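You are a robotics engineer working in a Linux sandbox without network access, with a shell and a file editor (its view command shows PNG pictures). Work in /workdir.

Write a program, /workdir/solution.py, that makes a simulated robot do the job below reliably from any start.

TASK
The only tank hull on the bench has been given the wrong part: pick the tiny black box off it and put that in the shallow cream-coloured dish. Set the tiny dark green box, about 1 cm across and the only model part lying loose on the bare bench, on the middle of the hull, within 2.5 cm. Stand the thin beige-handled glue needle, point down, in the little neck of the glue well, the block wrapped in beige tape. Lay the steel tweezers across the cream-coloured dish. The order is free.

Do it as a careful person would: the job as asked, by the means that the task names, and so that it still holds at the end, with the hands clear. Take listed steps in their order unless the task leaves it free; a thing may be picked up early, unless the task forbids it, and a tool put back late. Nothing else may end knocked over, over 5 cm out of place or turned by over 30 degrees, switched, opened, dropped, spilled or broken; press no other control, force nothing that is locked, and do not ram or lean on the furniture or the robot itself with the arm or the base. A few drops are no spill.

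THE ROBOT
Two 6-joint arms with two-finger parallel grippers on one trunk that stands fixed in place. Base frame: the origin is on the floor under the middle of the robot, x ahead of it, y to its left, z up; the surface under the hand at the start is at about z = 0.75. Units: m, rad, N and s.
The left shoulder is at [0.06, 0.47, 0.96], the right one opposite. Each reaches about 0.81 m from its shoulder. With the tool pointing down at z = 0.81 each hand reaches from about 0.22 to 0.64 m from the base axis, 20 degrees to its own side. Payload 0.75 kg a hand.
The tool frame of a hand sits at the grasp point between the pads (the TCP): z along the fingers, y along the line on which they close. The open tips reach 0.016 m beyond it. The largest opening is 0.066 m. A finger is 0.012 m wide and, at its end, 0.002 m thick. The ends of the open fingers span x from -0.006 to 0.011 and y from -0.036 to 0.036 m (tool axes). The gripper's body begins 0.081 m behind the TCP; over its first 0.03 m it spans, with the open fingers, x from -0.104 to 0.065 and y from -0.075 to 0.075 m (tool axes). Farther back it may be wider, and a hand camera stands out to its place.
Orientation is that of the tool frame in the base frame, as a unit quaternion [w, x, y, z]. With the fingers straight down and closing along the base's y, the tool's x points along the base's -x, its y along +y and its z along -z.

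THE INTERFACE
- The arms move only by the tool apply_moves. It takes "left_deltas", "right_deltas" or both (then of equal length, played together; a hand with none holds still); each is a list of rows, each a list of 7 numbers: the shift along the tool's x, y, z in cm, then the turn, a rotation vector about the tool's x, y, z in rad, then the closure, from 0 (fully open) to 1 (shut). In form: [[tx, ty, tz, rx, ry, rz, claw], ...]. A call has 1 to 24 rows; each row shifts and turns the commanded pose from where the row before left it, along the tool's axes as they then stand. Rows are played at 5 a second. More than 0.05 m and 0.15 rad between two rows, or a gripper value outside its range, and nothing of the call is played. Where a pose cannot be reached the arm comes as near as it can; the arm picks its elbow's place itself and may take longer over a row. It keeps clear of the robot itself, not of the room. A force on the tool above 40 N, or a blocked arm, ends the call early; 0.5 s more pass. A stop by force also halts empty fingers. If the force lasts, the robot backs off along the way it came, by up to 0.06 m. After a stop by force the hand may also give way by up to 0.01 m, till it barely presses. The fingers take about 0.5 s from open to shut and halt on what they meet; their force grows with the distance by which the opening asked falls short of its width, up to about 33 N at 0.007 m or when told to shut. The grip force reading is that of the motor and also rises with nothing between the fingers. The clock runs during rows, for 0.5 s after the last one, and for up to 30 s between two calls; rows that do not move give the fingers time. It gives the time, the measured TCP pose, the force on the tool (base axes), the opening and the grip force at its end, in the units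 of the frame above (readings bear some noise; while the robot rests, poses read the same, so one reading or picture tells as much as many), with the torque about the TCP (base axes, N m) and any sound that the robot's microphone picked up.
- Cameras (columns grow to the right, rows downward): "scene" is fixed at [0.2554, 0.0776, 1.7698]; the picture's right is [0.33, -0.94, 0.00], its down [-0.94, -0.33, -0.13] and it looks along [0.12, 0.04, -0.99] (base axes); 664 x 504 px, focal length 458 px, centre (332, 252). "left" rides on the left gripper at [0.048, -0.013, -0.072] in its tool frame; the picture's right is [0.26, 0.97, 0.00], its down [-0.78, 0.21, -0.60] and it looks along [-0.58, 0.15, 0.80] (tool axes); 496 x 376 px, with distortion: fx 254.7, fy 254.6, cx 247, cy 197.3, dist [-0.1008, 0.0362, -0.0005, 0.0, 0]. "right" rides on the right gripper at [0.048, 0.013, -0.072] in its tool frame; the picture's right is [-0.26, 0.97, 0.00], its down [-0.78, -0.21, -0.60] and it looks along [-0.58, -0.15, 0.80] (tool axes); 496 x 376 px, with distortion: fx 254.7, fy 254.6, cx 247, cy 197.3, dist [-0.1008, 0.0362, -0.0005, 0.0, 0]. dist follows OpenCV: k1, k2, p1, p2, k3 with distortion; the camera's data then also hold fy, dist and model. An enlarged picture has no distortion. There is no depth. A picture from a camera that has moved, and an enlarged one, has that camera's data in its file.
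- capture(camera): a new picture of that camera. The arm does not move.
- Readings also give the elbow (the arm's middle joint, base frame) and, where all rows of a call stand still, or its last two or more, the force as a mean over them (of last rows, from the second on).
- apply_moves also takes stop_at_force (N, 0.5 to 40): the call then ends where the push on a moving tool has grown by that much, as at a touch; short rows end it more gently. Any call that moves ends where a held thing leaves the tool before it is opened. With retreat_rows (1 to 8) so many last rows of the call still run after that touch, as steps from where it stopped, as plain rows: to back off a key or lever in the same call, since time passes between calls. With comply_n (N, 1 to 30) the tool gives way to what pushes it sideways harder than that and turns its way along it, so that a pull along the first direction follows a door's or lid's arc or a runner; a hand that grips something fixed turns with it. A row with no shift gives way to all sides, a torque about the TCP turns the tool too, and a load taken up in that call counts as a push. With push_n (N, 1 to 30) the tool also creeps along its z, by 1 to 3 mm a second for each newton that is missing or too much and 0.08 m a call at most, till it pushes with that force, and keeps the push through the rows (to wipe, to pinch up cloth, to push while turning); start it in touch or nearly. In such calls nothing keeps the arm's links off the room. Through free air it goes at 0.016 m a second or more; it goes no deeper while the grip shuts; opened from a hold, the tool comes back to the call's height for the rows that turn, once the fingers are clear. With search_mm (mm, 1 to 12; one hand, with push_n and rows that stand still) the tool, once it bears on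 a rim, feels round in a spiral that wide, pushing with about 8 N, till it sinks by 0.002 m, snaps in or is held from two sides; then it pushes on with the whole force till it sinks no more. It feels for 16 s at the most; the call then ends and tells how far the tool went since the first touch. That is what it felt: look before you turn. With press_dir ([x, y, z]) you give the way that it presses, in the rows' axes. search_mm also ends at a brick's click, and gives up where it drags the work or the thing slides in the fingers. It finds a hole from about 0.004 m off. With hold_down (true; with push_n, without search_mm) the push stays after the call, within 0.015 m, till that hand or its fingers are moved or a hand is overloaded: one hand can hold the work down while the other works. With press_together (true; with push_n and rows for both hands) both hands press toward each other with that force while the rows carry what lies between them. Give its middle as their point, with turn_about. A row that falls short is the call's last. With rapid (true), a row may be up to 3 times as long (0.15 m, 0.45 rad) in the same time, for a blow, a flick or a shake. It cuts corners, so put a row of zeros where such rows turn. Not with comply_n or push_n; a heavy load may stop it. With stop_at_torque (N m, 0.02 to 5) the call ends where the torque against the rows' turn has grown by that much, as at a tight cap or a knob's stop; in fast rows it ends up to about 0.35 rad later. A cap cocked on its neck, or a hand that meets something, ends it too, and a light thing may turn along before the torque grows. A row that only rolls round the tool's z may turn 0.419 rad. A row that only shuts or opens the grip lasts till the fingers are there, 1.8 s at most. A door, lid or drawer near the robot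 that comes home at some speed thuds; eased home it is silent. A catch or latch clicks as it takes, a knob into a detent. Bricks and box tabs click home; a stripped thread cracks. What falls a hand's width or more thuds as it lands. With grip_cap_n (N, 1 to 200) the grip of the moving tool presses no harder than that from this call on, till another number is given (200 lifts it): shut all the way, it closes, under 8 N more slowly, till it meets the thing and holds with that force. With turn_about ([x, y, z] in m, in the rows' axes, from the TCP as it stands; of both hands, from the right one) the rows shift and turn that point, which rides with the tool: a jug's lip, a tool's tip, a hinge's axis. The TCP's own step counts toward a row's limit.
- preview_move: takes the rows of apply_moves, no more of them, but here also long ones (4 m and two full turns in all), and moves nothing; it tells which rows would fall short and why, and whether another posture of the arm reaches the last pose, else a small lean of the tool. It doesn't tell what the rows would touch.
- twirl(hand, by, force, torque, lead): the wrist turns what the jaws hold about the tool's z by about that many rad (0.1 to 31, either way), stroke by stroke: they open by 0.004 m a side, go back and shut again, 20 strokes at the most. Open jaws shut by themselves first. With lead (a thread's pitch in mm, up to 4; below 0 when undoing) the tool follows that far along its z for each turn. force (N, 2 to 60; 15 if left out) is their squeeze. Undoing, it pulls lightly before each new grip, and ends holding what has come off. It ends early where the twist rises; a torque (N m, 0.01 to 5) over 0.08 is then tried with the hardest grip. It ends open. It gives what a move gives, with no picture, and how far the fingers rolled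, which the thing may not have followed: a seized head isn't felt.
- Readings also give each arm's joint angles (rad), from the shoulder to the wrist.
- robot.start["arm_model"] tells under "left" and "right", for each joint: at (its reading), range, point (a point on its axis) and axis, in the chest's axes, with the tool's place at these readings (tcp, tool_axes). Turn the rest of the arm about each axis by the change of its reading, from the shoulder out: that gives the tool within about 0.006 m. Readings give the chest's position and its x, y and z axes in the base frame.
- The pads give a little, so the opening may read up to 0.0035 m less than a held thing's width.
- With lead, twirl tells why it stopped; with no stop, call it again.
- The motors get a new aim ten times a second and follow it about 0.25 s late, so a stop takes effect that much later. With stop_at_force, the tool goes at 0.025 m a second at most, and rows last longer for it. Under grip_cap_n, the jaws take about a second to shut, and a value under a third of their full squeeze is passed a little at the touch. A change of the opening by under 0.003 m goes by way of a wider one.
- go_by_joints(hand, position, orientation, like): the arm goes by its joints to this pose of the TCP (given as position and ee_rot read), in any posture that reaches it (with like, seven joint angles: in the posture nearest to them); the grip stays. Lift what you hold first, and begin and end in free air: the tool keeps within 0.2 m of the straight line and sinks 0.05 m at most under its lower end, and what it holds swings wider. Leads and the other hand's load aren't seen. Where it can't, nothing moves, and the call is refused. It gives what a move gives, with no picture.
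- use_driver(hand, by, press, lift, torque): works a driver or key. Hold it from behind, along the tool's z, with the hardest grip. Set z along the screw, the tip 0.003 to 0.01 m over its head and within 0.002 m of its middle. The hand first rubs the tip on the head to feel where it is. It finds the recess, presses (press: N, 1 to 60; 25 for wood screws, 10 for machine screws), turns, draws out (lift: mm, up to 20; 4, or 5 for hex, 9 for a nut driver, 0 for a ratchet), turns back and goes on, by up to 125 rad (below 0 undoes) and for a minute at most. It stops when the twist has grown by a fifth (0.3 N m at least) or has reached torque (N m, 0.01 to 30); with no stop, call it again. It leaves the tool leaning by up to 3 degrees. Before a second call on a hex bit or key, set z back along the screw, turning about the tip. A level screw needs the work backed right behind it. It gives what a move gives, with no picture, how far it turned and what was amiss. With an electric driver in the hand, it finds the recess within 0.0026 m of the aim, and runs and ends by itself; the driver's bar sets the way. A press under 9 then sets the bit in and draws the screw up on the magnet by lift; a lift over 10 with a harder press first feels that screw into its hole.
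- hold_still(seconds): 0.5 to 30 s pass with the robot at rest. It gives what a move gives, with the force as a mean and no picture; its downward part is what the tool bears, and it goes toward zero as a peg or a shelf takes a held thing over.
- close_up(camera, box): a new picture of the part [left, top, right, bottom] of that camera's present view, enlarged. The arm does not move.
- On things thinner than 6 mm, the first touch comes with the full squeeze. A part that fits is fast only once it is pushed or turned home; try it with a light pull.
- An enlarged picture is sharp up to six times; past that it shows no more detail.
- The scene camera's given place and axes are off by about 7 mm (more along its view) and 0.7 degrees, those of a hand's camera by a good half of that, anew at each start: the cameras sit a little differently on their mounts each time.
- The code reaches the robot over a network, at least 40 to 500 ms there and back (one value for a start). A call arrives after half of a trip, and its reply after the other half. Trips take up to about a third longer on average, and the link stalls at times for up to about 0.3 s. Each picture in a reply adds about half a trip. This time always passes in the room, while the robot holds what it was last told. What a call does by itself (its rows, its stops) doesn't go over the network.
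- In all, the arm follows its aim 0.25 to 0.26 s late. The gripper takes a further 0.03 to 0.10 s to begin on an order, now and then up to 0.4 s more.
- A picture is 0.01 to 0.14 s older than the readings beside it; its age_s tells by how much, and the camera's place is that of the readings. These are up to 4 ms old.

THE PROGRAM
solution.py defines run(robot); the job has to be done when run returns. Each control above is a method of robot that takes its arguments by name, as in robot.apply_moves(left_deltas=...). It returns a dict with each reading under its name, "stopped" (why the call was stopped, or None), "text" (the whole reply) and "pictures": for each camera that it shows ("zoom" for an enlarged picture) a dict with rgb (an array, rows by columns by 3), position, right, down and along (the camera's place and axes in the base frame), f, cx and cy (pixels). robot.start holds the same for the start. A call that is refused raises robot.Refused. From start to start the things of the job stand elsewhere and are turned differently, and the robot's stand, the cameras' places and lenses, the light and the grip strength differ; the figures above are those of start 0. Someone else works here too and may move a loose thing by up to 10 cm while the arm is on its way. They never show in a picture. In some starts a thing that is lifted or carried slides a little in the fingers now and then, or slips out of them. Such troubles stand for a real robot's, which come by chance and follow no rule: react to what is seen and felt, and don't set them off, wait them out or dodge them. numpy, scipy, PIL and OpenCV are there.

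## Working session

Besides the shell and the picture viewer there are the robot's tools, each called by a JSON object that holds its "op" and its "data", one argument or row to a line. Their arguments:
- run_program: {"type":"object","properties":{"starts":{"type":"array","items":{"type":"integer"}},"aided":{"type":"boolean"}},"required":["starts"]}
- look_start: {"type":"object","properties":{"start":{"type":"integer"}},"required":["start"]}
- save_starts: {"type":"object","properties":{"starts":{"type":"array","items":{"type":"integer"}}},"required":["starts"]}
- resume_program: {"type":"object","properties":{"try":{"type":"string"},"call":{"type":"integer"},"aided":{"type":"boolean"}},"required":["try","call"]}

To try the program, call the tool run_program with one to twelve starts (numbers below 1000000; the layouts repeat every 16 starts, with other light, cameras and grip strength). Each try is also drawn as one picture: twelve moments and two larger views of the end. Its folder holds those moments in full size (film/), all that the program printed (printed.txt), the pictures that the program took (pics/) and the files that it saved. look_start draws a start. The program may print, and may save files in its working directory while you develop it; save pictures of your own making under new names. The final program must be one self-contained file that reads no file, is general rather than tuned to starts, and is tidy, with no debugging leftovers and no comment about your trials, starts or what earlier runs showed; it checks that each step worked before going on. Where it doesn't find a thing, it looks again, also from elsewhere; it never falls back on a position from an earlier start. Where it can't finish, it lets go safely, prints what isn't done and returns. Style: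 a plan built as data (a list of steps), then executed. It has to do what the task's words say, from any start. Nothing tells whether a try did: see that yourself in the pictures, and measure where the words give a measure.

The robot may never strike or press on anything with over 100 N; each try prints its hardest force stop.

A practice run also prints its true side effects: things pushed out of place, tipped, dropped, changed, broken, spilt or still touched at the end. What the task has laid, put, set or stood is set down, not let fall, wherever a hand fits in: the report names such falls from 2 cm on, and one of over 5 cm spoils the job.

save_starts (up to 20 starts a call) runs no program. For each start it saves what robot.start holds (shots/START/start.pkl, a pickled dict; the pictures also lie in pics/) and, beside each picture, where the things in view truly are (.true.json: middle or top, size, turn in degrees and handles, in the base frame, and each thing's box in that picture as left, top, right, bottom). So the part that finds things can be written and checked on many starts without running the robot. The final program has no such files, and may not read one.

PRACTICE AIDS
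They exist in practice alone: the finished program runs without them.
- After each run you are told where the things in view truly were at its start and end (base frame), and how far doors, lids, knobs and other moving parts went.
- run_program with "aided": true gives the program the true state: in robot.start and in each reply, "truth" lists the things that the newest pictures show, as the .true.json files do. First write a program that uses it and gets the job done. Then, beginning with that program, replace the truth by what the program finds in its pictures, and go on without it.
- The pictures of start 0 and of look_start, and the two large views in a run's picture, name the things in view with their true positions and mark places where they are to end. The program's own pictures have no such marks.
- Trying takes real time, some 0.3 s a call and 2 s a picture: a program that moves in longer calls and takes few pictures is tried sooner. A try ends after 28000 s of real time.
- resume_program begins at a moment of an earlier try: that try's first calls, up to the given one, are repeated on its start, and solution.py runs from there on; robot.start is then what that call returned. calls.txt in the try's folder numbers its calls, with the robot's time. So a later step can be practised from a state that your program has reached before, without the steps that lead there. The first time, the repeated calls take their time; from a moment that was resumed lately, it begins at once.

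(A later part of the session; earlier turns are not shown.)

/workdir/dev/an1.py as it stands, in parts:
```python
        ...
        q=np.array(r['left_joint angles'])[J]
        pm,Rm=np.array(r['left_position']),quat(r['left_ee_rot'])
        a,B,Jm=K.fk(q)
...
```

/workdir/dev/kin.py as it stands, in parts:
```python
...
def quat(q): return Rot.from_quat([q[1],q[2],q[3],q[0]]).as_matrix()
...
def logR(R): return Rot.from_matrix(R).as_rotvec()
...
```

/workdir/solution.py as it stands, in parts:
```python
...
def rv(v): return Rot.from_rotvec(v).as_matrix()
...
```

View /workdir/v/a.png

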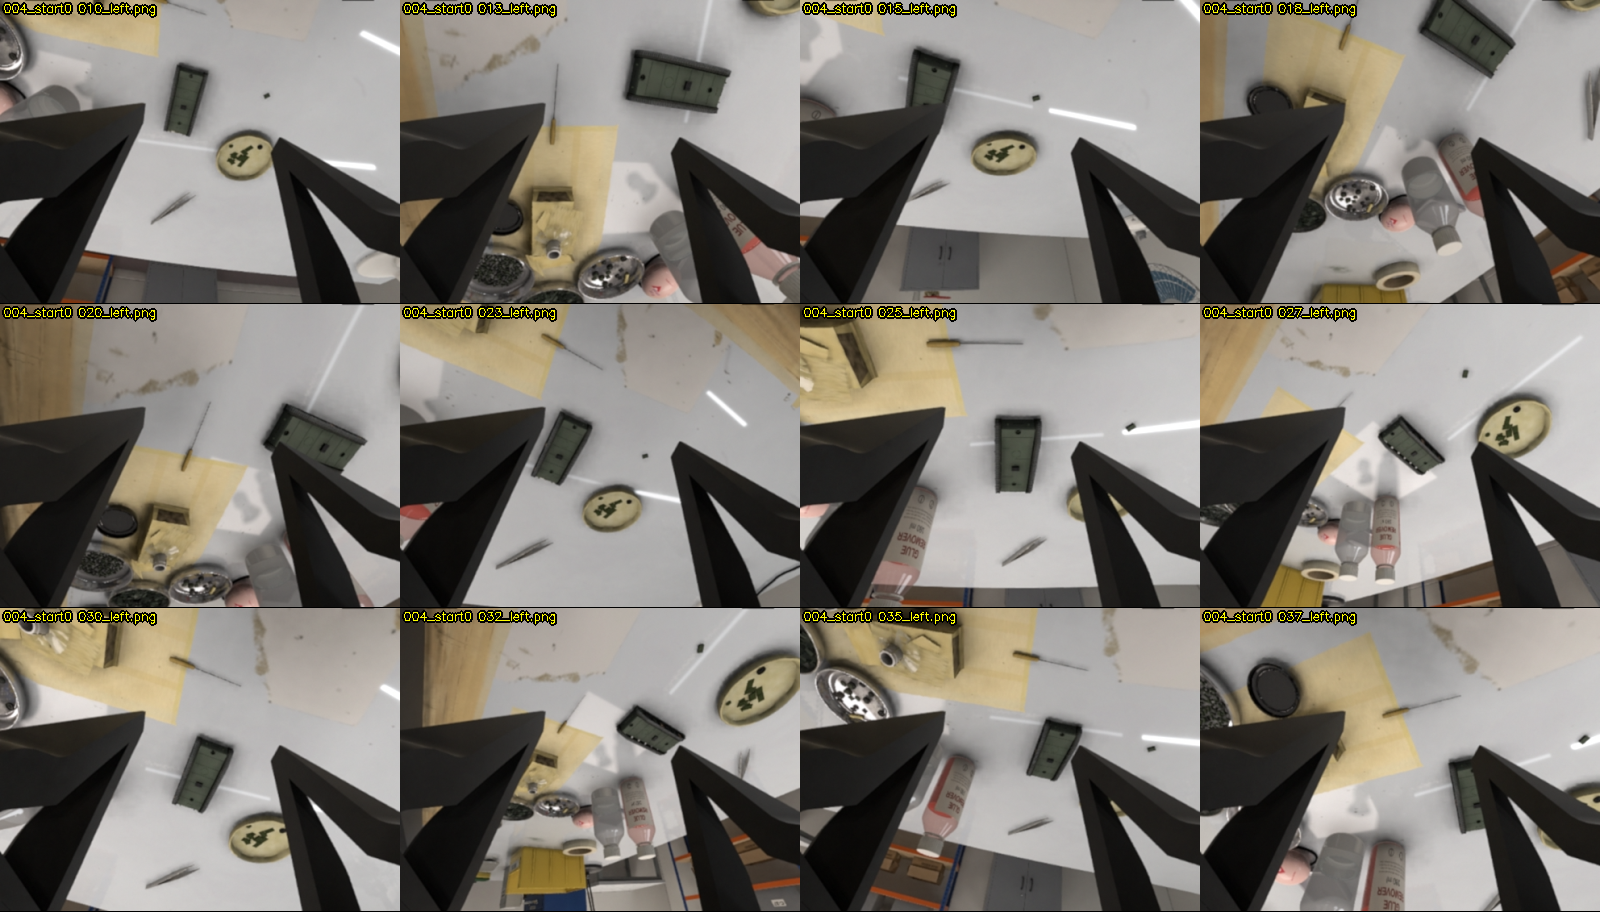

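```bash
cd /workdir; cat > dev/vis.py <<'E'
import numpy as np,cv2
from kin import *
class Cam:
    def __init__(s,p):
        s.rgb=p['rgb'];s.p=np.array(p['position'],float)
        s.R=Rot.from_matrix(np.array([p['right'],p['down'],p['along']]).T).as_matrix()
        s.f=np.array([p['f'],p.get('fy',p['f'])]);s.c=np.array([p['cx'],p['cy']]);s.k=np.array(p.get('dist',np.zeros(5)),float)
    def moved(s,p,R):
        o=Cam.__new__(Cam);o.__dict__=dict(s.__dict__);o.p=p;o.R=R;return o
    def proj(s,X):
        d=(np.asarray(X,float)-s.p)@s.R
        z=np.maximum(d[...,2],1e-4);x=d[...,0]/z;y=d[...,1]/z;r=np.minimum(x*x+y*y,4);k=s.k
        g=1+r*(k[0]+r*(k[1]+r*k[4]))
        return np.stack([x*g+2*k[2]*x*y+k[3]*(r+2*x*x),y*g+k[2]*(r+2*y*y)+2*k[3]*x*y],-1)*s.f+s.c-0.5
    def ray(s,u):
        u=np.asarray(u,float);n=(u+0.5-s.c)/s.f
        if s.k.any():
            n=cv2.undistortPointsIter(n.reshape(-1,1,2),np.eye(3),s.k,None,None,(3,30,1e-9)).reshape(n.shape)
        d=np.concatenate([n,np.ones(n.shape[:-1]+(1,))],-1)@s.R.T
        return d/np.linalg.norm(d,axis=-1,keepdims=True)
    def hit(s,u,z):
        d=s.ray(u);return s.p+d*((z-s.p[2])/d[...,2])[...,None]
class Grid:
    def __init__(s,x0,x1,y0,y1,res):
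        s.x1,s.y1,s.res=x1,y1,res;s.h=int(round((x1-x0)/res));s.w=int(round((y1-y0)/res))
    def pts(s,z):
        v,u=np.mgrid[:s.h,:s.w];return np.stack([s.x1-v*s.res,s.y1-u*s.res,np.full(u.shape,z)],-1)
    def world(s,u,z):
        u=np.asarray(u,float);return np.stack([s.x1-u[...,1]*s.res,s.y1-u[...,0]*s.res,np.zeros(u.shape[:-1])+z],-1)
    def pix(s,X):
        X=np.asarray(X);return np.stack([(s.y1-X[...,1])/s.res,(s.x1-X[...,0])/s.res],-1)
    def warp(s,cam,z,img=None,mask=None):
        img=cam.rgb if img is None else img
        u=cam.proj(s.pts(z)).astype(np.float32)
        m=np.ones(img.shape[:2],np.uint8) if mask is None else mask.astype(np.uint8)
        return cv2.remap(img,u[...,0],u[...,1],cv2.INTER_LINEAR,borderMode=cv2.BORDER_REPLICATE),cv2.remap(m,u[...,0],u[...,1],cv2.INTER_NEAREST)>0
E
cat > dev/an2.py <<'E'
import pickle,sys,numpy as np
sys.path.insert(0,'dev')
from vis import *
L=pickle.load(open(sys.argv[1],'rb'))
G=Grid(0.2,0.7,-0.12,0.45,0.0005)
acc=np.zeros((G.h,G.w,3),np.uint8)
for e in L:
    if e[0]=='zoom':
        i,m=G.warp(Cam(e[1]['pictures']['zoom']),0.752);acc[m]=i[m]
for t in L[0][1]['truth']:
    if 'centre' in t: cv2.circle(acc,tuple(int(v) for v in G.pix(t['centre'])),3,(255,0,0),1)
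cv2.imwrite('v/a.png',acc[...,::-1])
E
python3 dev/an2.py runs/004_start0/log.pkl
```

```text
(no output)
```

View /workdir/v/a.png

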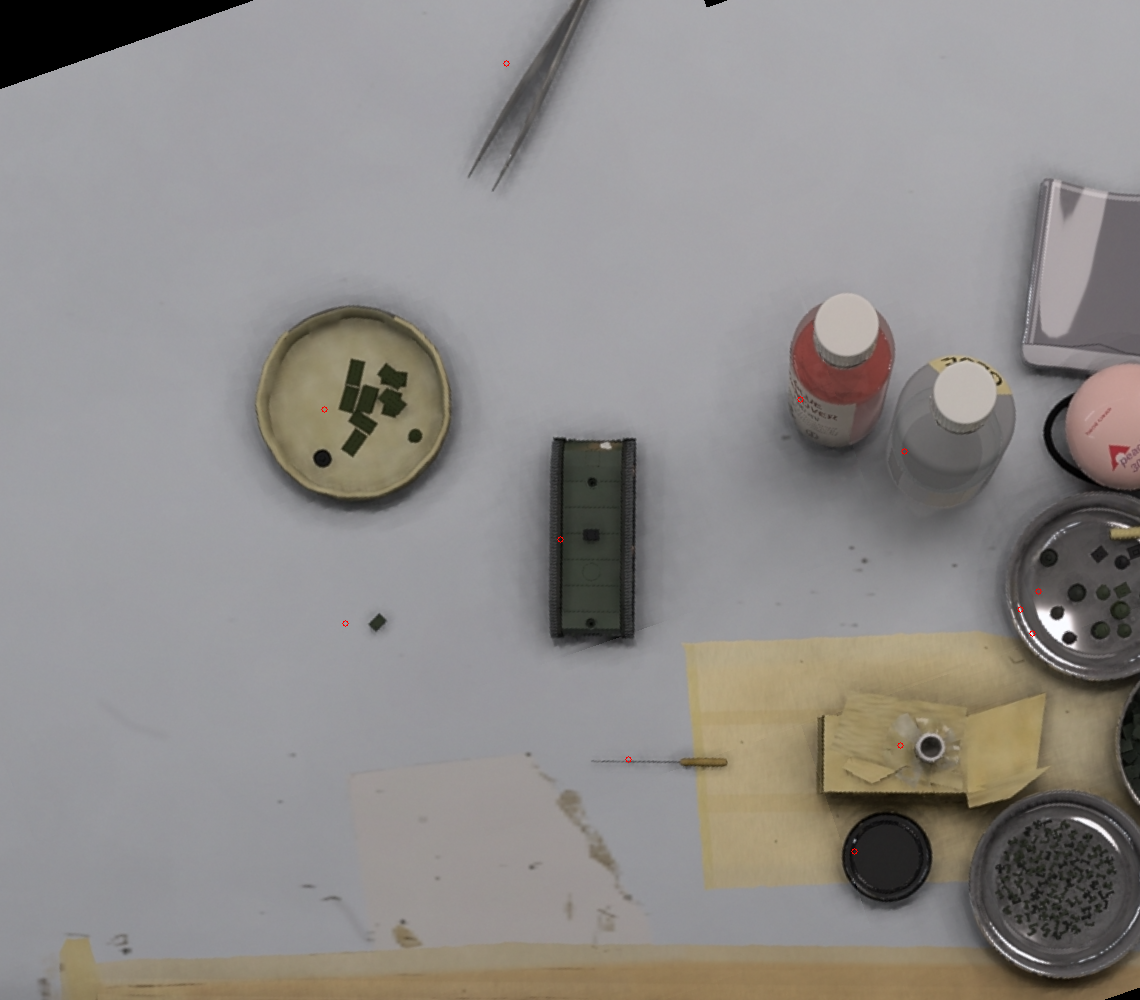

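```bash
cd /workdir; cat > dev/reg.py <<'E'
import pickle,sys,numpy as np,time
sys.path.insert(0,'dev')
from vis import *
from scipy.optimize import least_squares
np.set_printoptions(linewidth=200,suppress=True,precision=2)
def feat(rgb):
    l=np.log(rgb.astype(np.float32)+12)
    return np.dstack([l.mean(2),2.5*(l[...,:2].mean(2)-l[...,2]),2.5*(l[...,0]-l[...,1])])
def fingermask(rgb):
    d=(cv2.GaussianBlur(rgb,(0,0),1).max(2)<70).astype(np.uint8)
    return d
def solve(cam,X,u,sig=1.0,p0=None,R0=None,x0=np.zeros(6)):
    def f(x):
        c=cam.moved(cam.p+x[:3],rv(x[3:])@cam.R)
        return np.r_[((c.proj(X)-u)/sig).ravel(),x[:3]/0.02,x[3:]/0.1]
    r=least_squares(f,x0,loss='cauchy',x_scale=[.01]*3+[.05]*3)
    return cam.moved(cam.p+r.x[:3],rv(r.x[3:])@cam.R),r.x
def match(G,F,P,cam,mask,half,win,thr=0.75):
    H,m=G.warp(cam,0.75,feat(cam.rgb),mask)
    H=cv2.GaussianBlur(H,(0,0),0.7)
    out=[]
    near=np.linalg.norm(G.world(P,0.75)-cam.p,axis=1)<3.0*(cam.p[2]-0.75)
    for i,(u,v) in enumerate(P):
        a=half+win
        if not near[i] or u<a or v<a or u+a>=G.w or v+a>=G.h or not m[v-a:v+a+1,u-a:u+a+1].any():continue
        c=cv2.matchTemplate(H[v-a:v+a+1,u-a:u+a+1],F[v-half:v+half+1,u-half:u+half+1],cv2.TM_CCOEFF_NORMED)
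        ok=cv2.erode(m[v-a:v+a+1,u-a:u+a+1].astype(np.uint8),np.ones((2*half+1,)*2))[half:-half,half:-half]
        c[ok==0]=-1
        _,s,_,(x,y)=cv2.minMaxLoc(c)
        if s<thr or not(0<x<2*win and 0<y<2*win) or c[y-1:y+2,x-1:x+2].min()==-1:continue
        dx=0.5*(c[y,x-1]-c[y,x+1])/(c[y,x-1]-2*s+c[y,x+1]-1e-9);dy=0.5*(c[y-1,x]-c[y+1,x])/(c[y-1,x]-2*s+c[y+1,x]-1e-9)
        out.append((i,*cam.proj(G.world([u+x+dx-win,v+y+dy-win],0.75)),s))
    return np.array(out).reshape(-1,4)
if __name__=='__main__':
    L=pickle.load(open(sys.argv[1],'rb'));st=L[0][1]
    shift=np.array(eval(sys.argv[2]))
    Z=[Cam(e[1]['pictures']['zoom']) for e in L if e[0]=='zoom']
    sp=Z[0].p
    d0=np.array([.4,.17,.75])-sp;d1=d0+shift
    Rc=rv(np.cross(d0,d1)/np.linalg.norm(d0)/np.linalg.norm(d1))
    Z=[z.moved(z.p,Rc@z.R) for z in Z]
    G=Grid(0.15,0.7,-0.15,0.5,0.001)
    F=np.zeros((G.h,G.w,3),np.float32);M=np.zeros((G.h,G.w),bool)
    for z in Z:
        i,m=G.warp(z,0.75,cv2.GaussianBlur(feat(z.rgb),(0,0),1.2));F[m]=i[m];M|=m
    e=sum(cv2.cornerMinEigenVal(F[...,k],9,3) for k in range(3))
    P0=G.pts(0.75)
    M=cv2.erode(M.astype(np.uint8),np.ones((25,25)))>0
    M&=(P0[...,1]>0.085)|((P0[...,0]<0.4)&(P0[...,1]>0.062))|((P0[...,0]<0.4)&(P0[...,0]>0.365)&(P0[...,1]>0))
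    e[~M]=0
    P=np.argwhere((e==cv2.dilate(e,np.ones((9,9))))&(e>1e-5))[:,::-1]
    print(len(P))
    caps=[];last=None
    for e_ in L:
        if e_[0]=='go' and e_[1]=='left':last=e_
        if e_[0]=='cap':caps.append((Cam(e_[1]['pictures']['left']),last))
    fm=np.median([fingermask(c.rgb) for c,_ in caps[:25]],0)>0.5
    mask=cv2.dilate(fm.astype(np.uint8),np.ones((5,5)))==0
    X=G.world(P,0.75)
    T={t['name']:t for t in st['truth']}
    h=np.zeros(len(X));hc=T['glue-stained reject hull']['centre'];dc=T['taped flap dish']['centre']
    h[(abs(X[:,0]-hc[0])<.056)&(abs(X[:,1]-hc[1])<.026)]=0.014
    r=np.hypot(X[:,0]-dc[0],X[:,1]-dc[1]);h[r<0.052]=0.010;h[r<0.036]=0.003
    ray=(sp-X)/(sp[2]-0.75)
    res=[]
    rng=np.random.default_rng(0)
    for cam,go in caps:
        Xh=X+ray*h[:,None]
        m=match(G,F,P,cam,mask,10,30,0.75);idx=m[:,0].astype(int)
        best=(0,None)
        r0=cam.ray(m[:,1:3]);r1=Xh[idx]-cam.p;r1/=np.linalg.norm(r1,axis=1)[:,None]
        for k in range(200 if len(m)>2 else 0):
            j=rng.choice(len(m),2,replace=False);Rr=Rot.align_vectors(r1[j],r0[j])[0]
            if Rr.magnitude()>0.2:continue
            n=np.linalg.norm(Rr.apply(r0)-r1,axis=1)<0.025
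            if n.sum()>best[0]:best=(n.sum(),n,Rr)
        if best[0]<4: print('fail');continue
        c,x=solve(cam,Xh[idx[best[1]]],m[best[1],1:3],2.0,x0=np.r_[0,0,0,best[2].as_rotvec()])
        for win in(8,4):
            m=match(G,F,P,c,mask,7,win,0.8);idx=m[:,0].astype(int)
            c,x=solve(cam,Xh[idx],m[:,1:3],0.7,x0=x)
        res.append([cam,go,m,x])
    for it in range(4):
        for i in range(len(X)):
            ob=[(cam.moved(cam.p+x[:3],rv(x[3:])@cam.R),m[m[:,0]==i][0,1:3]) for cam,go,m,x in res[:40] if (m[:,0]==i).any()]
            if len(ob)>3 and h[i]>0:
                hs=np.linspace(0.0005,0.022,44);cost=sum(np.log1p(((c.proj(X[i]+ray[i]*hs[:,None])-u)**2).sum(1)) for c,u in ob);h[i]=hs[cost.argmin()]
        Xh=X+ray*h[:,None]
        for r_ in res: r_[3]=solve(r_[0],Xh[r_[2][:,0].astype(int)],r_[2][:,1:3],0.5,x0=r_[3])[1]
    out=[]
    for cam,go,m,x in res:
        c=cam.moved(cam.p+x[:3],rv(x[3:])@cam.R);er=np.linalg.norm(c.proj(Xh[m[:,0].astype(int)])-m[:,1:3],axis=1)
        r=go[5];pm=np.array(r['left_position']);Rm=quat(r['left_ee_rot'])
        tip=pm+Rm@[0,0,0.016];dt=c.p+rv(x[3:])@(tip-cam.p)-tip
        print(f'{go[2]:5s}',(er<1.5).sum(),len(m),np.median(er).round(2),'dcam',x[:3]*1e3,'dtip',dt*1e3,'rot',np.degrees(x[3:]),'tool',np.degrees(Rm.T@x[3:]))
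        out.append((cam.p,cam.R,c.p,c.R,r,go[2],(er<1.5).sum()))
    pickle.dump((st,out),open(sys.argv[1].replace('log','reg'),'wb'))
E
time python3 dev/reg.py runs/004_start0/log.pkl "[0,0.0155,0]"
```

```text
1027
      62 74 0.46 dcam [-1.09 -9.44  0.84] dtip [ 1.44 -8.89  2.37] rot [ 0.36 -1.68  0.  ] tool [-0.36 -1.68 -0.  ]
big   38 48 0.54 dcam [-9.87 -5.58  0.59] dtip [-6.93 -5.77  1.41] rot [ 0.06 -2.   -0.67] tool [-2.1   0.16  0.2 ]
big   22 29 0.38 dcam [ -1.16 -11.02  -0.39] dtip [  1.54 -12.52   1.55] rot [-0.33 -1.83 -0.94] tool [ 0.83 -1.86  0.46]
big   47 64 0.72 dcam [-6.99 -6.94 -0.01] dtip [-5.28 -7.13  0.8 ] rot [ 0.01 -1.28 -0.31] tool [-1.26 -0.33  0.23]
big   50 57 0.51 dcam [-9.07 -5.65  0.18] dtip [-6.67 -5.61  0.82] rot [ 0.19 -1.76 -0.62] tool [-1.83 -0.05  0.41]
big   82 96 0.36 dcam [-1.65 -9.31 -1.26] dtip [ 1.65 -8.74  0.18] rot [ 0.43 -2.06 -0.16] tool [ 0.09 -2.11 -0.06]
big   42 49 0.67 dcam [-3.3  -8.15 -0.39] dtip [ -1.53 -10.01   0.91] rot [-0.71 -1.25 -0.83] tool [ 0.45 -1.41  0.75]
big   56 71 0.36 dcam [-6.56 -5.53  0.41] dtip [-4.63 -5.45  1.43] rot [ 0.3  -1.56 -0.45] tool [-1.42 -0.63  0.57]
big   60 66 0.42 dcam [-2.73 -9.6   0.07] dtip [-0.19 -9.16  1.3 ] rot [ 0.42 -1.58 -0.32] tool [-0.33 -1.56  0.46]
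big   64 81 0.49 dcam [-7.67 -5.75  0.42] dtip [-6.79 -6.41  1.54] rot [-0.04 -1.33 -0.75] tool [-1.02 -0.62  0.94]
big   41 53 0.56 dcam [-2.15 -9.7   3.73] dtip [ -1.74 -12.02   4.26] rot [-0.94 -0.38 -0.92] tool [ 1.11 -0.4   0.69]
big   45 56 0.48 dcam [-5.38 -8.33 -0.07] dtip [-3.35 -8.36  0.77] rot [ 0.13 -1.33 -0.36] tool [-0.83 -1.05  0.37]
big   74 91 0.45 dcam [-7.74 -4.06  0.45] dtip [-5.07 -3.87  0.95] rot [ 0.28 -1.76 -0.8 ] tool [-1.93  0.09  0.29]
big   41 55 0.98 dcam [-4.68 -6.37 -0.36] dtip [-2.09 -5.45  0.36] rot [ 0.71 -1.57 -0.56] tool [-1.74 -0.5   0.03]
big   46 62 0.63 dcam [-5.94 -8.96 -0.39] dtip [-3.02 -7.76  0.57] rot [ 0.77 -1.79 -0.11] tool [-1.75 -0.86 -0.2 ]
big   79 88 0.37 dcam [-1.78 -8.05 -0.08] dtip [ 0.88 -6.91  1.01] rot [ 0.81 -1.6  -0.31] tool [-0.61 -1.66  0.45]
big   24 27 0.31 dcam [-2.85 -9.37 -3.83] dtip [ 0.93 -7.35 -2.19] rot [ 1.36 -2.18 -0.45] tool [-1.3  -2.24 -0.32]
big   52 58 0.39 dcam [-3.11 -6.26 -0.62] dtip [-0.32 -7.61  1.43] rot [-0.42 -1.94 -0.71] tool [ 0.42 -1.97  0.65]
big   24 33 0.3 dcam [-5.52 -6.56 -0.78] dtip [-2.4  -5.62  0.05] rot [ 0.69 -1.87 -0.46] tool [-1.71 -1.12  0.06]
big   58 73 0.64 dcam [-7.79 -2.2  -0.03] dtip [-7.11 -1.74 -0.36] rot [ 0.46 -1.01 -0.45] tool [-0.82  0.49  0.74]
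big   55 66 0.6 dcam [-10.43  -3.97   0.54] dtip [-8.57 -3.54  0.76] rot [ 0.47 -1.86 -0.34] tool [-1.7   0.4   0.86]
big   63 74 0.67 dcam [-4.92 -9.22  1.81] dtip [-3.44 -9.2   2.84] rot [ 0.28 -1.22 -0.4 ] tool [-0.83 -0.82  0.61]
big   34 46 0.48 dcam [-8.51 -7.4   0.21] dtip [-6.07 -7.3   1.15] rot [ 0.19 -1.72 -0.31] tool [-1.64 -0.6   0.25]
big   30 37 0.36 dcam [-5.78 -8.83 -0.4 ] dtip [-3.65 -8.69  0.65] rot [ 0.42 -1.49 -0.66] tool [-1.48 -0.69  0.44]
big   51 61 0.49 dcam [ -2.85 -11.46   1.3 ] dtip [ -1.85 -12.2    2.32] rot [ 0.08 -0.87 -0.71] tool [-0.37 -0.82  0.67]
big   41 51 0.5 dcam [-3.05 -9.72 -0.03] dtip [ -0.44 -10.1    1.46] rot [ 0.14 -1.64 -0.67] tool [-0.14 -1.64  0.67]
still 44 50 0.39 dcam [-3.42 -9.22 -0.48] dtip [-0.67 -9.81  1.03] rot [-0.03 -1.74 -0.63] tool [ 0.03 -1.73  0.64]
s0    37 51 0.6 dcam [-3.83 -8.66 -0.82] dtip [-0.76 -9.52  0.82] rot [-0.19 -1.94 -0.65] tool [ 0.2  -1.94  0.65]
s0    43 51 0.49 dcam [-3.64 -8.85 -0.76] dtip [-0.67 -9.58  0.84] rot [-0.12 -1.87 -0.63] tool [ 0.12 -1.87  0.63]
s0    37 50 0.51 dcam [-3.37 -9.18 -0.88] dtip [-0.49 -9.71  0.69] rot [-0.02 -1.82 -0.58] tool [ 0.03 -1.82  0.58]
s0    37 47 0.65 dcam [-3.92 -8.48 -0.66] dtip [-0.78 -9.38  1.03] rot [-0.21 -1.98 -0.66] tool [ 0.22 -1.98  0.65]
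s0    38 49 0.45 dcam [-3.04 -9.33 -0.6 ] dtip [-0.39 -9.72  0.86] rot [ 0.08 -1.66 -0.58] tool [-0.08 -1.66  0.58]
s0    35 50 0.55 dcam [-3.26 -9.32 -0.6 ] dtip [-0.5  -9.75  0.92] rot [ 0.06 -1.73 -0.59] tool [-0.05 -1.73  0.59]
s0    36 42 0.41 dcam [-3.3  -9.11 -0.61] dtip [-0.36 -9.68  1.  ] rot [-0.03 -1.85 -0.59] tool [ 0.04 -1.86  0.59]
s0    37 51 0.5 dcam [-2.69 -9.66 -0.4 ] dtip [-0.1  -9.98  1.03] rot [ 0.12 -1.61 -0.58] tool [-0.12 -1.62  0.57]
s0    37 49 0.52 dcam [-3.12 -9.36 -0.42] dtip [-0.37 -9.71  1.08] rot [ 0.1  -1.72 -0.58] tool [-0.1  -1.73  0.56]
s0    39 53 0.42 dcam [-3.1  -9.47 -0.48] dtip [-0.37 -9.93  0.99] rot [ 0.05 -1.7  -0.62] tool [-0.05 -1.71  0.6 ]
s0    37 52 0.79 dcam [-3.13 -9.04 -0.65] dtip [-0.34 -9.69  0.8 ] rot [-0.05 -1.73 -0.68] tool [ 0.05 -1.74  0.65]
s0    34 43 0.48 dcam [-3.48 -8.71 -0.81] dtip [-0.54 -9.38  0.71] rot [-0.07 -1.82 -0.65] tool [ 0.07 -1.84  0.61]
s0    34 47 0.56 dcam [-3.41 -8.87 -0.78] dtip [-0.62 -9.58  0.65] rot [-0.1  -1.72 -0.66] tool [ 0.09 -1.74  0.62]
s0    39 53 0.76 dcam [-3.03 -9.75 -0.41] dtip [ -0.5  -10.07   0.94] rot [ 0.14 -1.56 -0.64] tool [-0.15 -1.58  0.61]
s0    36 49 0.69 dcam [-3.32 -9.43 -0.77] dtip [-0.6  -9.97  0.65] rot [ 0.02 -1.68 -0.67] tool [-0.02 -1.69  0.63]
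s0    37 54 0.72 dcam [-3.52 -9.   -0.73] dtip [-0.66 -9.71  0.75] rot [-0.09 -1.77 -0.68] tool [ 0.09 -1.79  0.64]
s0    38 47 0.7 dcam [-3.21 -8.94 -0.64] dtip [-0.59 -9.62  0.69] rot [-0.08 -1.6  -0.66] tool [ 0.08 -1.62  0.63]
s0    37 46 0.6 dcam [-3.54 -8.89 -0.85] dtip [-0.76 -9.65  0.56] rot [-0.1  -1.7  -0.73] tool [ 0.09 -1.72  0.69]
s0    34 53 0.73 dcam [-3.6  -9.07 -0.68] dtip [-0.77 -9.79  0.78] rot [-0.08 -1.75 -0.71] tool [ 0.07 -1.76  0.67]
s0    39 57 0.57 dcam [-3.21 -8.94 -0.52] dtip [-0.5  -9.61  0.88] rot [-0.07 -1.68 -0.67] tool [ 0.07 -1.69  0.64]
s0    37 52 0.61 dcam [-2.87 -9.71 -0.26] dtip [ -0.39 -10.     1.09] rot [ 0.15 -1.54 -0.6 ] tool [-0.14 -1.55  0.58]
s0    37 47 0.57 dcam [-3.62 -9.11 -0.52] dtip [-0.76 -9.83  1.  ] rot [-0.1  -1.79 -0.66] tool [ 0.11 -1.79  0.65]
s0    39 49 0.52 dcam [-3.7  -8.9  -0.96] dtip [-0.66 -9.64  0.67] rot [-0.12 -1.91 -0.65] tool [ 0.12 -1.91  0.64]
s1    43 55 0.54 dcam [-3.06 -9.86 -0.65] dtip [ -0.52 -10.16   0.76] rot [ 0.13 -1.59 -0.58] tool [-0.13 -1.59  0.57]
s1    36 49 0.58 dcam [-3.27 -8.98 -0.4 ] dtip [-0.45 -9.7   1.11] rot [-0.08 -1.76 -0.69] tool [ 0.08 -1.77  0.68]
s1    36 44 0.5 dcam [-3.65 -8.64 -0.8 ] dtip [-0.62 -9.34  0.81] rot [-0.09 -1.9  -0.65] tool [ 0.09 -1.9   0.63]
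s1    37 49 0.86 dcam [-3.75 -8.55 -0.54] dtip [-0.69 -9.4   1.05] rot [-0.15 -1.9  -0.73] tool [ 0.15 -1.91  0.71]
s1    38 47 0.65 dcam [-3.38 -8.59 -0.68] dtip [-0.48 -9.3   0.81] rot [-0.06 -1.78 -0.74] tool [ 0.05 -1.8   0.7 ]
s1    35 46 0.66 dcam [-3.41 -8.42 -0.7 ] dtip [-0.52 -9.19  0.78] rot [-0.09 -1.78 -0.75] tool [ 0.09 -1.79  0.72]
s1    33 46 0.83 dcam [-3.46 -8.19 -0.66] dtip [-0.54 -9.09  0.81] rot [-0.17 -1.79 -0.76] tool [ 0.16 -1.8   0.73]
s1    36 45 0.45 dcam [-3.14 -8.28 -0.45] dtip [-0.33 -9.06  0.96] rot [-0.1  -1.71 -0.75] tool [ 0.1  -1.73  0.71]
s1    35 47 0.57 dcam [-3.42 -8.41 -0.62] dtip [-0.6  -9.25  0.82] rot [-0.14 -1.74 -0.74] tool [ 0.14 -1.74  0.72]
s1    36 50 0.68 dcam [-3.61 -8.56 -0.78] dtip [-0.58 -9.37  0.83] rot [-0.13 -1.89 -0.72] tool [ 0.13 -1.9   0.71]
s1    39 51 0.66 dcam [-3.32 -8.89 -0.54] dtip [-0.46 -9.51  1.01] rot [-0.03 -1.79 -0.66] tool [ 0.04 -1.79  0.66]
s1    42 48 0.45 dcam [-3.66 -9.04 -0.41] dtip [-0.87 -9.65  1.1 ] rot [-0.04 -1.76 -0.64] tool [ 0.05 -1.76  0.64]
s1    42 51 0.61 dcam [-3.55 -9.06 -0.28] dtip [-0.79 -9.56  1.23] rot [ 0.   -1.74 -0.58] tool [ 0.   -1.74  0.59]
s1    40 51 0.4 dcam [-3.74 -8.8  -0.45] dtip [-0.83 -9.6   1.12] rot [-0.16 -1.84 -0.64] tool [ 0.17 -1.84  0.65]
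s1    40 59 0.73 dcam [-3.33 -9.4  -0.53] dtip [-0.61 -9.91  0.97] rot [ 0.   -1.72 -0.58] tool [ 0.01 -1.72  0.58]
s1    39 51 0.6 dcam [-3.11 -9.27 -0.27] dtip [-0.5  -9.72  1.17] rot [ 0.04 -1.65 -0.58] tool [-0.03 -1.65  0.58]
s1    40 51 0.54 dcam [-3.38 -9.8  -0.36] dtip [ -0.78 -10.16   1.08] rot [ 0.08 -1.64 -0.57] tool [-0.07 -1.64  0.57]
s1    44 53 0.61 dcam [-3.33 -9.51 -0.75] dtip [ -0.55 -10.08   0.76] rot [-0.04 -1.75 -0.58] tool [ 0.05 -1.75  0.58]
s1    39 50 0.53 dcam [-3.85 -9.1  -0.62] dtip [-0.88 -9.94  0.97] rot [-0.18 -1.87 -0.66] tool [ 0.19 -1.87  0.66]
s1    42 55 0.73 dcam [-3.11 -9.76 -0.59] dtip [ -0.41 -10.21   0.89] rot [ 0.03 -1.7  -0.58] tool [-0.03 -1.7   0.57]
s1    42 52 0.57 dcam [ -2.87 -10.2   -0.37] dtip [ -0.38 -10.54   1.  ] rot [ 0.11 -1.56 -0.58] tool [-0.1  -1.56  0.57]
s1    31 46 0.81 dcam [-4.01 -9.39 -0.9 ] dtip [-0.98 -9.91  0.72] rot [-0.  -1.9 -0.6] tool [ 0.   -1.91  0.58]
s1    34 43 0.61 dcam [-3.18 -9.29 -0.64] dtip [-0.39 -9.83  0.83] rot [ 0.01 -1.74 -0.66] tool [-0.02 -1.75  0.63]
s1    31 41 0.5 dcam [-3.96 -8.99 -0.9 ] dtip [-0.86 -9.71  0.7 ] rot [-0.1  -1.93 -0.67] tool [ 0.1  -1.94  0.63]
s2    36 46 0.65 dcam [-3.16 -9.67 -0.74] dtip [ -0.46 -10.06   0.69] rot [ 0.1  -1.67 -0.64] tool [-0.1  -1.68  0.61]
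s2    34 45 0.56 dcam [-3.61 -8.86 -0.56] dtip [-0.62 -9.57  0.98] rot [-0.1  -1.86 -0.67] tool [ 0.1  -1.87  0.63]
s2    36 45 0.39 dcam [-3.38 -9.3  -0.8 ] dtip [-0.49 -9.76  0.72] rot [ 0.03 -1.8  -0.61] tool [-0.04 -1.81  0.57]
s2    36 52 0.62 dcam [-3.43 -8.57 -0.58] dtip [-0.51 -9.25  0.92] rot [-0.07 -1.81 -0.67] tool [ 0.07 -1.83  0.63]
s2    43 53 0.56 dcam [-3.36 -9.19 -0.56] dtip [-0.5  -9.57  0.93] rot [ 0.07 -1.77 -0.58] tool [-0.07 -1.79  0.53]
s2    44 56 0.52 dcam [-3.35 -9.17 -0.78] dtip [-0.41 -9.58  0.76] rot [ 0.05 -1.83 -0.59] tool [-0.06 -1.84  0.54]
s2    43 51 0.5 dcam [-3.48 -8.93 -0.86] dtip [-0.47 -9.45  0.7 ] rot [-0.01 -1.87 -0.61] tool [-0.   -1.89  0.56]
s2    44 51 0.43 dcam [-3.66 -8.74 -0.76] dtip [-0.61 -9.36  0.85] rot [-0.06 -1.91 -0.61] tool [ 0.06 -1.92  0.58]
s2    42 47 0.42 dcam [-3.24 -8.94 -0.67] dtip [-0.41 -9.45  0.85] rot [-0.01 -1.77 -0.58] tool [ 0.01 -1.78  0.56]
s2    43 54 0.48 dcam [-2.93 -9.82 -0.37] dtip [ -0.3  -10.12   1.08] rot [ 0.12 -1.65 -0.56] tool [-0.12 -1.66  0.55]
s2    45 54 0.47 dcam [-2.93 -9.44 -0.56] dtip [-0.28 -9.89  0.89] rot [ 0.05 -1.66 -0.6 ] tool [-0.04 -1.66  0.6 ]
s2    43 54 0.58 dcam [-3.47 -9.21 -0.51] dtip [-0.78 -9.77  0.96] rot [-0.01 -1.69 -0.63] tool [ 0.02 -1.68  0.64]
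s2    40 47 0.47 dcam [-3.32 -9.23 -0.21] dtip [-0.67 -9.82  1.25] rot [-0.04 -1.67 -0.61] tool [ 0.05 -1.67  0.62]
s2    40 48 0.48 dcam [-3.15 -9.14 -0.14] dtip [-0.56 -9.72  1.28] rot [-0.02 -1.63 -0.63] tool [ 0.03 -1.63  0.64]
s2    36 48 0.48 dcam [-3.77 -8.95 -0.48] dtip [-0.93 -9.71  1.05] rot [-0.12 -1.79 -0.67] tool [ 0.13 -1.78  0.67]
s2    35 47 0.75 dcam [-3.13 -9.84 -0.24] dtip [ -0.64 -10.28   1.14] rot [ 0.08 -1.56 -0.64] tool [-0.07 -1.56  0.65]
s2    34 48 0.77 dcam [-3.93 -8.96 -0.44] dtip [-1.07 -9.81  1.09] rot [-0.16 -1.8  -0.71] tool [ 0.17 -1.79  0.71]
s2    30 46 0.76 dcam [-3.76 -8.83 -0.16] dtip [-0.95 -9.84  1.34] rot [-0.23 -1.76 -0.75] tool [ 0.25 -1.76  0.75]
s2    32 44 0.55 dcam [-3.17 -9.54 -0.33] dtip [ -0.65 -10.18   1.04] rot [-0.01 -1.57 -0.7 ] tool [ 0.02 -1.56  0.71]
s2    32 46 0.69 dcam [-3.47 -9.19 -0.07] dtip [-0.74 -9.94  1.38] rot [-0.1  -1.7  -0.69] tool [ 0.11 -1.7   0.69]
s2    35 49 1.0 dcam [-3.33 -9.3  -0.38] dtip [-0.72 -9.94  0.98] rot [-0.02 -1.61 -0.72] tool [ 0.02 -1.62  0.7 ]
s2    35 49 0.71 dcam [-3.59 -8.48 -0.52] dtip [-0.71 -9.37  0.95] rot [-0.15 -1.77 -0.79] tool [ 0.14 -1.78  0.77]
s2    30 45 0.72 dcam [-3.5  -9.25 -0.88] dtip [-0.68 -9.87  0.58] rot [-0.04 -1.74 -0.68] tool [ 0.03 -1.75  0.65]
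s2    32 47 0.9 dcam [-3.15 -9.62 -0.74] dtip [-0.53 -9.96  0.63] rot [ 0.12 -1.61 -0.63] tool [-0.13 -1.63  0.58]
r0    35 44 0.44 dcam [-3.37 -9.08 -0.63] dtip [-0.59 -9.65  0.81] rot [-0.02 -1.72 -0.64] tool [ 0.02 -1.74  0.57]
r0    36 43 0.39 dcam [-3.31 -9.12 -0.78] dtip [-0.57 -9.75  0.58] rot [-0.03 -1.65 -0.71] tool [ 0.02 -1.69  0.64]
r0    36 46 0.55 dcam [-3.43 -9.01 -0.92] dtip [-0.45 -9.76  0.6 ] rot [-0.11 -1.83 -0.69] tool [ 0.11 -1.87  0.59]
r0    38 50 0.64 dcam [-2.8  -9.27 -0.62] dtip [-0.12 -9.93  0.76] rot [-0.05 -1.63 -0.69] tool [ 0.05 -1.67  0.58]
r0    40 50 0.69 dcam [-2.99 -8.83  0.14] dtip [-0.31 -9.6   1.53] rot [-0.11 -1.64 -0.7 ] tool [ 0.12 -1.68  0.6 ]
r0    38 47 0.61 dcam [-3.56 -9.14 -0.82] dtip [-0.58 -9.87  0.75] rot [-0.11 -1.86 -0.66] tool [ 0.11 -1.88  0.57]
r0    33 47 0.75 dcam [-4.05 -8.56 -0.73] dtip [-1.   -9.48  0.82] rot [-0.19 -1.89 -0.74] tool [ 0.18 -1.92  0.68]
r0    32 44 0.64 dcam [-3.84 -9.02 -1.03] dtip [-0.86 -9.72  0.52] rot [-0.07 -1.85 -0.7 ] tool [ 0.05 -1.86  0.66]
r0    33 41 0.63 dcam [-3.17 -9.08 -0.47] dtip [-0.58 -9.55  0.89] rot [ 0.06 -1.6  -0.67] tool [-0.08 -1.6   0.65]
r0    32 44 0.66 dcam [-3.55 -9.04 -0.62] dtip [-0.71 -9.72  0.83] rot [-0.06 -1.76 -0.71] tool [ 0.05 -1.75  0.72]
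r0    35 46 0.73 dcam [-3.87 -8.76 -0.84] dtip [-0.98 -9.44  0.66] rot [-0.05 -1.81 -0.71] tool [ 0.04 -1.79  0.75]
r0    30 48 0.72 dcam [-3.49 -8.95 -0.43] dtip [-0.88 -9.44  0.93] rot [ 0.02 -1.63 -0.63] tool [-0.04 -1.61  0.69]
r0    31 43 0.77 dcam [-3.34 -9.09 -0.46] dtip [-0.73 -9.43  0.9 ] rot [ 0.12 -1.62 -0.64] tool [-0.14 -1.6   0.68]
r0    33 42 0.7 dcam [-3.6  -9.2  -0.61] dtip [-0.85 -9.67  0.84] rot [ 0.03 -1.72 -0.6 ] tool [-0.03 -1.71  0.63]
r0    37 53 0.42 dcam [-3.21 -8.94 -0.38] dtip [-0.49 -9.5   1.05] rot [-0.   -1.69 -0.66] tool [ 0.   -1.68  0.67]
r0    37 48 0.41 dcam [-3.3  -9.08 -0.64] dtip [-0.53 -9.59  0.83] rot [ 0.01 -1.72 -0.62] tool [-0.01 -1.73  0.61]
r1    42 53 0.72 dcam [-3.75 -8.5  -0.64] dtip [-0.69 -9.33  0.93] rot [-0.16 -1.9  -0.7 ] tool [ 0.15 -1.91  0.68]
r1    35 48 0.79 dcam [-4.36 -7.97 -1.42] dtip [-0.95 -8.88  0.3 ] rot [-0.24 -2.13 -0.65] tool [ 0.22 -2.13  0.65]
r1    39 48 0.64 dcam [-4.85 -7.84 -1.55] dtip [-1.27 -8.9   0.19] rot [-0.33 -2.23 -0.67] tool [ 0.3  -2.23  0.68]
r1    38 53 0.51 dcam [-3.07 -9.25 -0.76] dtip [-0.26 -9.31  0.63] rot [ 0.2  -1.73 -0.49] tool [-0.23 -1.73  0.47]
r1    39 51 0.48 dcam [-3.06 -9.39 -0.61] dtip [-0.36 -9.49  0.73] rot [ 0.2  -1.65 -0.54] tool [-0.22 -1.65  0.52]
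r1    42 53 0.59 dcam [-3.47 -9.23 -0.87] dtip [-0.61 -9.48  0.6 ] rot [ 0.14 -1.77 -0.58] tool [-0.14 -1.77  0.56]
r1    34 51 0.86 dcam [-3.59 -9.08 -0.88] dtip [-0.66 -9.61  0.65] rot [-0.03 -1.84 -0.58] tool [ 0.03 -1.84  0.57]
r1    35 50 0.57 dcam [-3.33 -9.03 -0.42] dtip [-0.55 -9.64  1.05] rot [-0.01 -1.72 -0.7 ] tool [ 0.   -1.73  0.68]
r1    39 51 1.0 dcam [-3.38 -9.15 -0.57] dtip [-0.65 -9.81  0.89] rot [-0.06 -1.71 -0.65] tool [ 0.07 -1.72  0.62]
r1    30 47 0.75 dcam [-3.23 -9.   -0.24] dtip [-0.48 -9.77  1.23] rot [-0.11 -1.71 -0.7 ] tool [ 0.12 -1.73  0.66]
r1    33 53 0.73 dcam [-2.99 -9.36 -0.17] dtip [ -0.45 -10.11   1.25] rot [-0.07 -1.59 -0.7 ] tool [ 0.09 -1.61  0.67]
r1    34 48 0.66 dcam [-3.42 -9.32 -0.02] dtip [ -0.73 -10.34   1.52] rot [-0.19 -1.7  -0.79] tool [ 0.23 -1.72  0.75]
r1    32 47 0.59 dcam [-3.15 -9.29 -0.41] dtip [ -0.47 -10.17   1.1 ] rot [-0.16 -1.69 -0.71] tool [ 0.18 -1.7   0.67]
r1    35 46 0.52 dcam [-3.12 -9.49 -0.17] dtip [ -0.59 -10.09   1.24] rot [-0.   -1.58 -0.68] tool [ 0.01 -1.59  0.64]
r1    37 45 0.51 dcam [-3.56 -8.78 -0.6 ] dtip [-0.67 -9.66  0.96] rot [-0.15 -1.81 -0.73] tool [ 0.15 -1.82  0.69]
r1    36 44 0.63 dcam [-3.73 -8.84 -0.84] dtip [-0.75 -9.62  0.73] rot [-0.1  -1.86 -0.72] tool [ 0.09 -1.87  0.7 ]
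r2    35 51 0.51 dcam [-2.99 -9.29 -0.48] dtip [-0.35 -9.69  0.94] rot [ 0.07 -1.64 -0.6 ] tool [-0.07 -1.65  0.59]
r2    38 48 0.67 dcam [-3.29 -9.   -0.4 ] dtip [-0.47 -9.67  1.06] rot [-0.08 -1.75 -0.65] tool [ 0.12 -1.75  0.64]
r2    37 47 0.48 dcam [-3.21 -8.96 -0.47] dtip [-0.32 -9.57  1.03] rot [-0.06 -1.79 -0.63] tool [ 0.12 -1.79  0.6 ]
r2    40 53 0.53 dcam [-2.89 -9.21 -0.41] dtip [-0.19 -9.68  1.  ] rot [ 0.03 -1.67 -0.62] tool [ 0.05 -1.67  0.6 ]
r2    35 48 0.74 dcam [-2.69 -9.01  0.23] dtip [-0.15 -9.51  1.55] rot [ 0.01 -1.57 -0.61] tool [ 0.06 -1.57  0.59]
r2    42 52 0.53 dcam [-2.9  -9.38 -0.27] dtip [-0.21 -9.89  1.14] rot [ 0.02 -1.67 -0.65] tool [ 0.03 -1.67  0.63]
r2    42 55 0.59 dcam [-3.04 -9.17 -0.49] dtip [-0.34 -9.58  0.95] rot [ 0.03 -1.69 -0.54] tool [-0.01 -1.69  0.53]
r2    38 46 0.48 dcam [-3.43 -9.2  -0.84] dtip [-0.53 -9.83  0.72] rot [-0.04 -1.81 -0.67] tool [ 0.03 -1.82  0.65]
r2    38 49 0.53 dcam [-3.96 -8.46 -0.59] dtip [-0.88 -9.31  1.05] rot [-0.17 -1.94 -0.68] tool [ 0.13 -1.95  0.66]
r2    36 47 0.51 dcam [-3.93 -8.33 -0.7 ] dtip [-0.87 -9.23  0.93] rot [-0.2  -1.93 -0.69] tool [ 0.15 -1.94  0.67]
r2    30 43 0.91 dcam [-4.63 -8.95 -0.6 ] dtip [-1.3  -9.59  1.24] rot [-0.02 -2.12 -0.71] tool [-0.08 -2.12  0.7 ]
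r2    39 50 0.7 dcam [-3.79 -9.05 -1.07] dtip [-0.99 -9.64  0.46] rot [-0.01 -1.76 -0.67] tool [-0.11 -1.77  0.65]
r2    33 43 0.64 dcam [-3.57 -9.23 -0.55] dtip [-0.95 -9.8   0.86] rot [-0.01 -1.64 -0.65] tool [-0.08 -1.64  0.63]
r2    36 40 0.53 dcam [-3.41 -9.08 -0.42] dtip [-0.7  -9.68  1.04] rot [-0.02 -1.7  -0.67] tool [-0.05 -1.71  0.65]
r2    40 52 0.76 dcam [-3.89 -8.48 -0.8 ] dtip [-0.91 -9.42  0.76] rot [-0.21 -1.87 -0.71] tool [ 0.17 -1.87  0.7 ]
r2    38 49 0.48 dcam [-3.24 -8.84 -0.2 ] dtip [-0.55 -9.54  1.22] rot [-0.09 -1.68 -0.65] tool [ 0.08 -1.69  0.64]
real	4m33.708s
user	4m31.114s
sys	0m3.626s
```

```bash
cd /workdir; cat > dev/an3.py <<'E'
import pickle,sys,numpy as np
sys.path.insert(0,'dev')
from vis import *
from scipy.optimize import least_squares
np.set_printoptions(linewidth=200,suppress=True,precision=2)
st,out=pickle.load(open(sys.argv[1],'rb'));K=Kin(st,'left')
out=out[:28]
D=[]
for cp,cR,tp,tR,r,tag,n in out:
    pm=np.array(r['left_position']);Rm=quat(r['left_ee_rot']);q=K.ik(pm,Rm,np.array(r['left_joint angles'])[J])
    p,R,Jm=K.fk(q);D.append((cp,cR,tp,tR,pm,Rm,Jm,q))
def res(x,prior=True):
    o=[]
    for cp,cR,tp,tR,pm,Rm,Jm,q in D:
        d=Jm@x[:6];Rr=rv(d[3:])
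        p=pm+d[:3]+Rr@(cp-pm+Rm@x[6:9]);R=Rr@rv(Rm@x[9:12])@cR
        tip=cR.T@(pm-cp)
        o.append(np.r_[(tp+tR@tip-p-R@tip)*1e3,np.degrees(logR(tR@R.T))*2])
    o=np.array(o)
    return np.r_[o.ravel(),x[:6]/0.05,x[6:9]/0.005,x[9:]/0.01] if prior else o
r=least_squares(res,np.zeros(12),loss='soft_l1',f_scale=0.5)
print(np.degrees(r.x[:6]),r.x[6:9]*1e3,np.degrees(r.x[9:]));o=res(r.x,False);o[:,3:]/=2
print(o.std(0),np.median(abs(o),0))
E
python3 dev/an3.py runs/004_start0/reg.pkl
```

```text
[ 1.22 -0.35  0.35 -1.88 -1.    1.73] [-0.78 -5.7  -0.52] [ 0.26  0.16 -0.01]
[0.79 0.68 0.54 0.22 0.32 0.06] [0.53 0.33 0.38 0.14 0.16 0.03]
```

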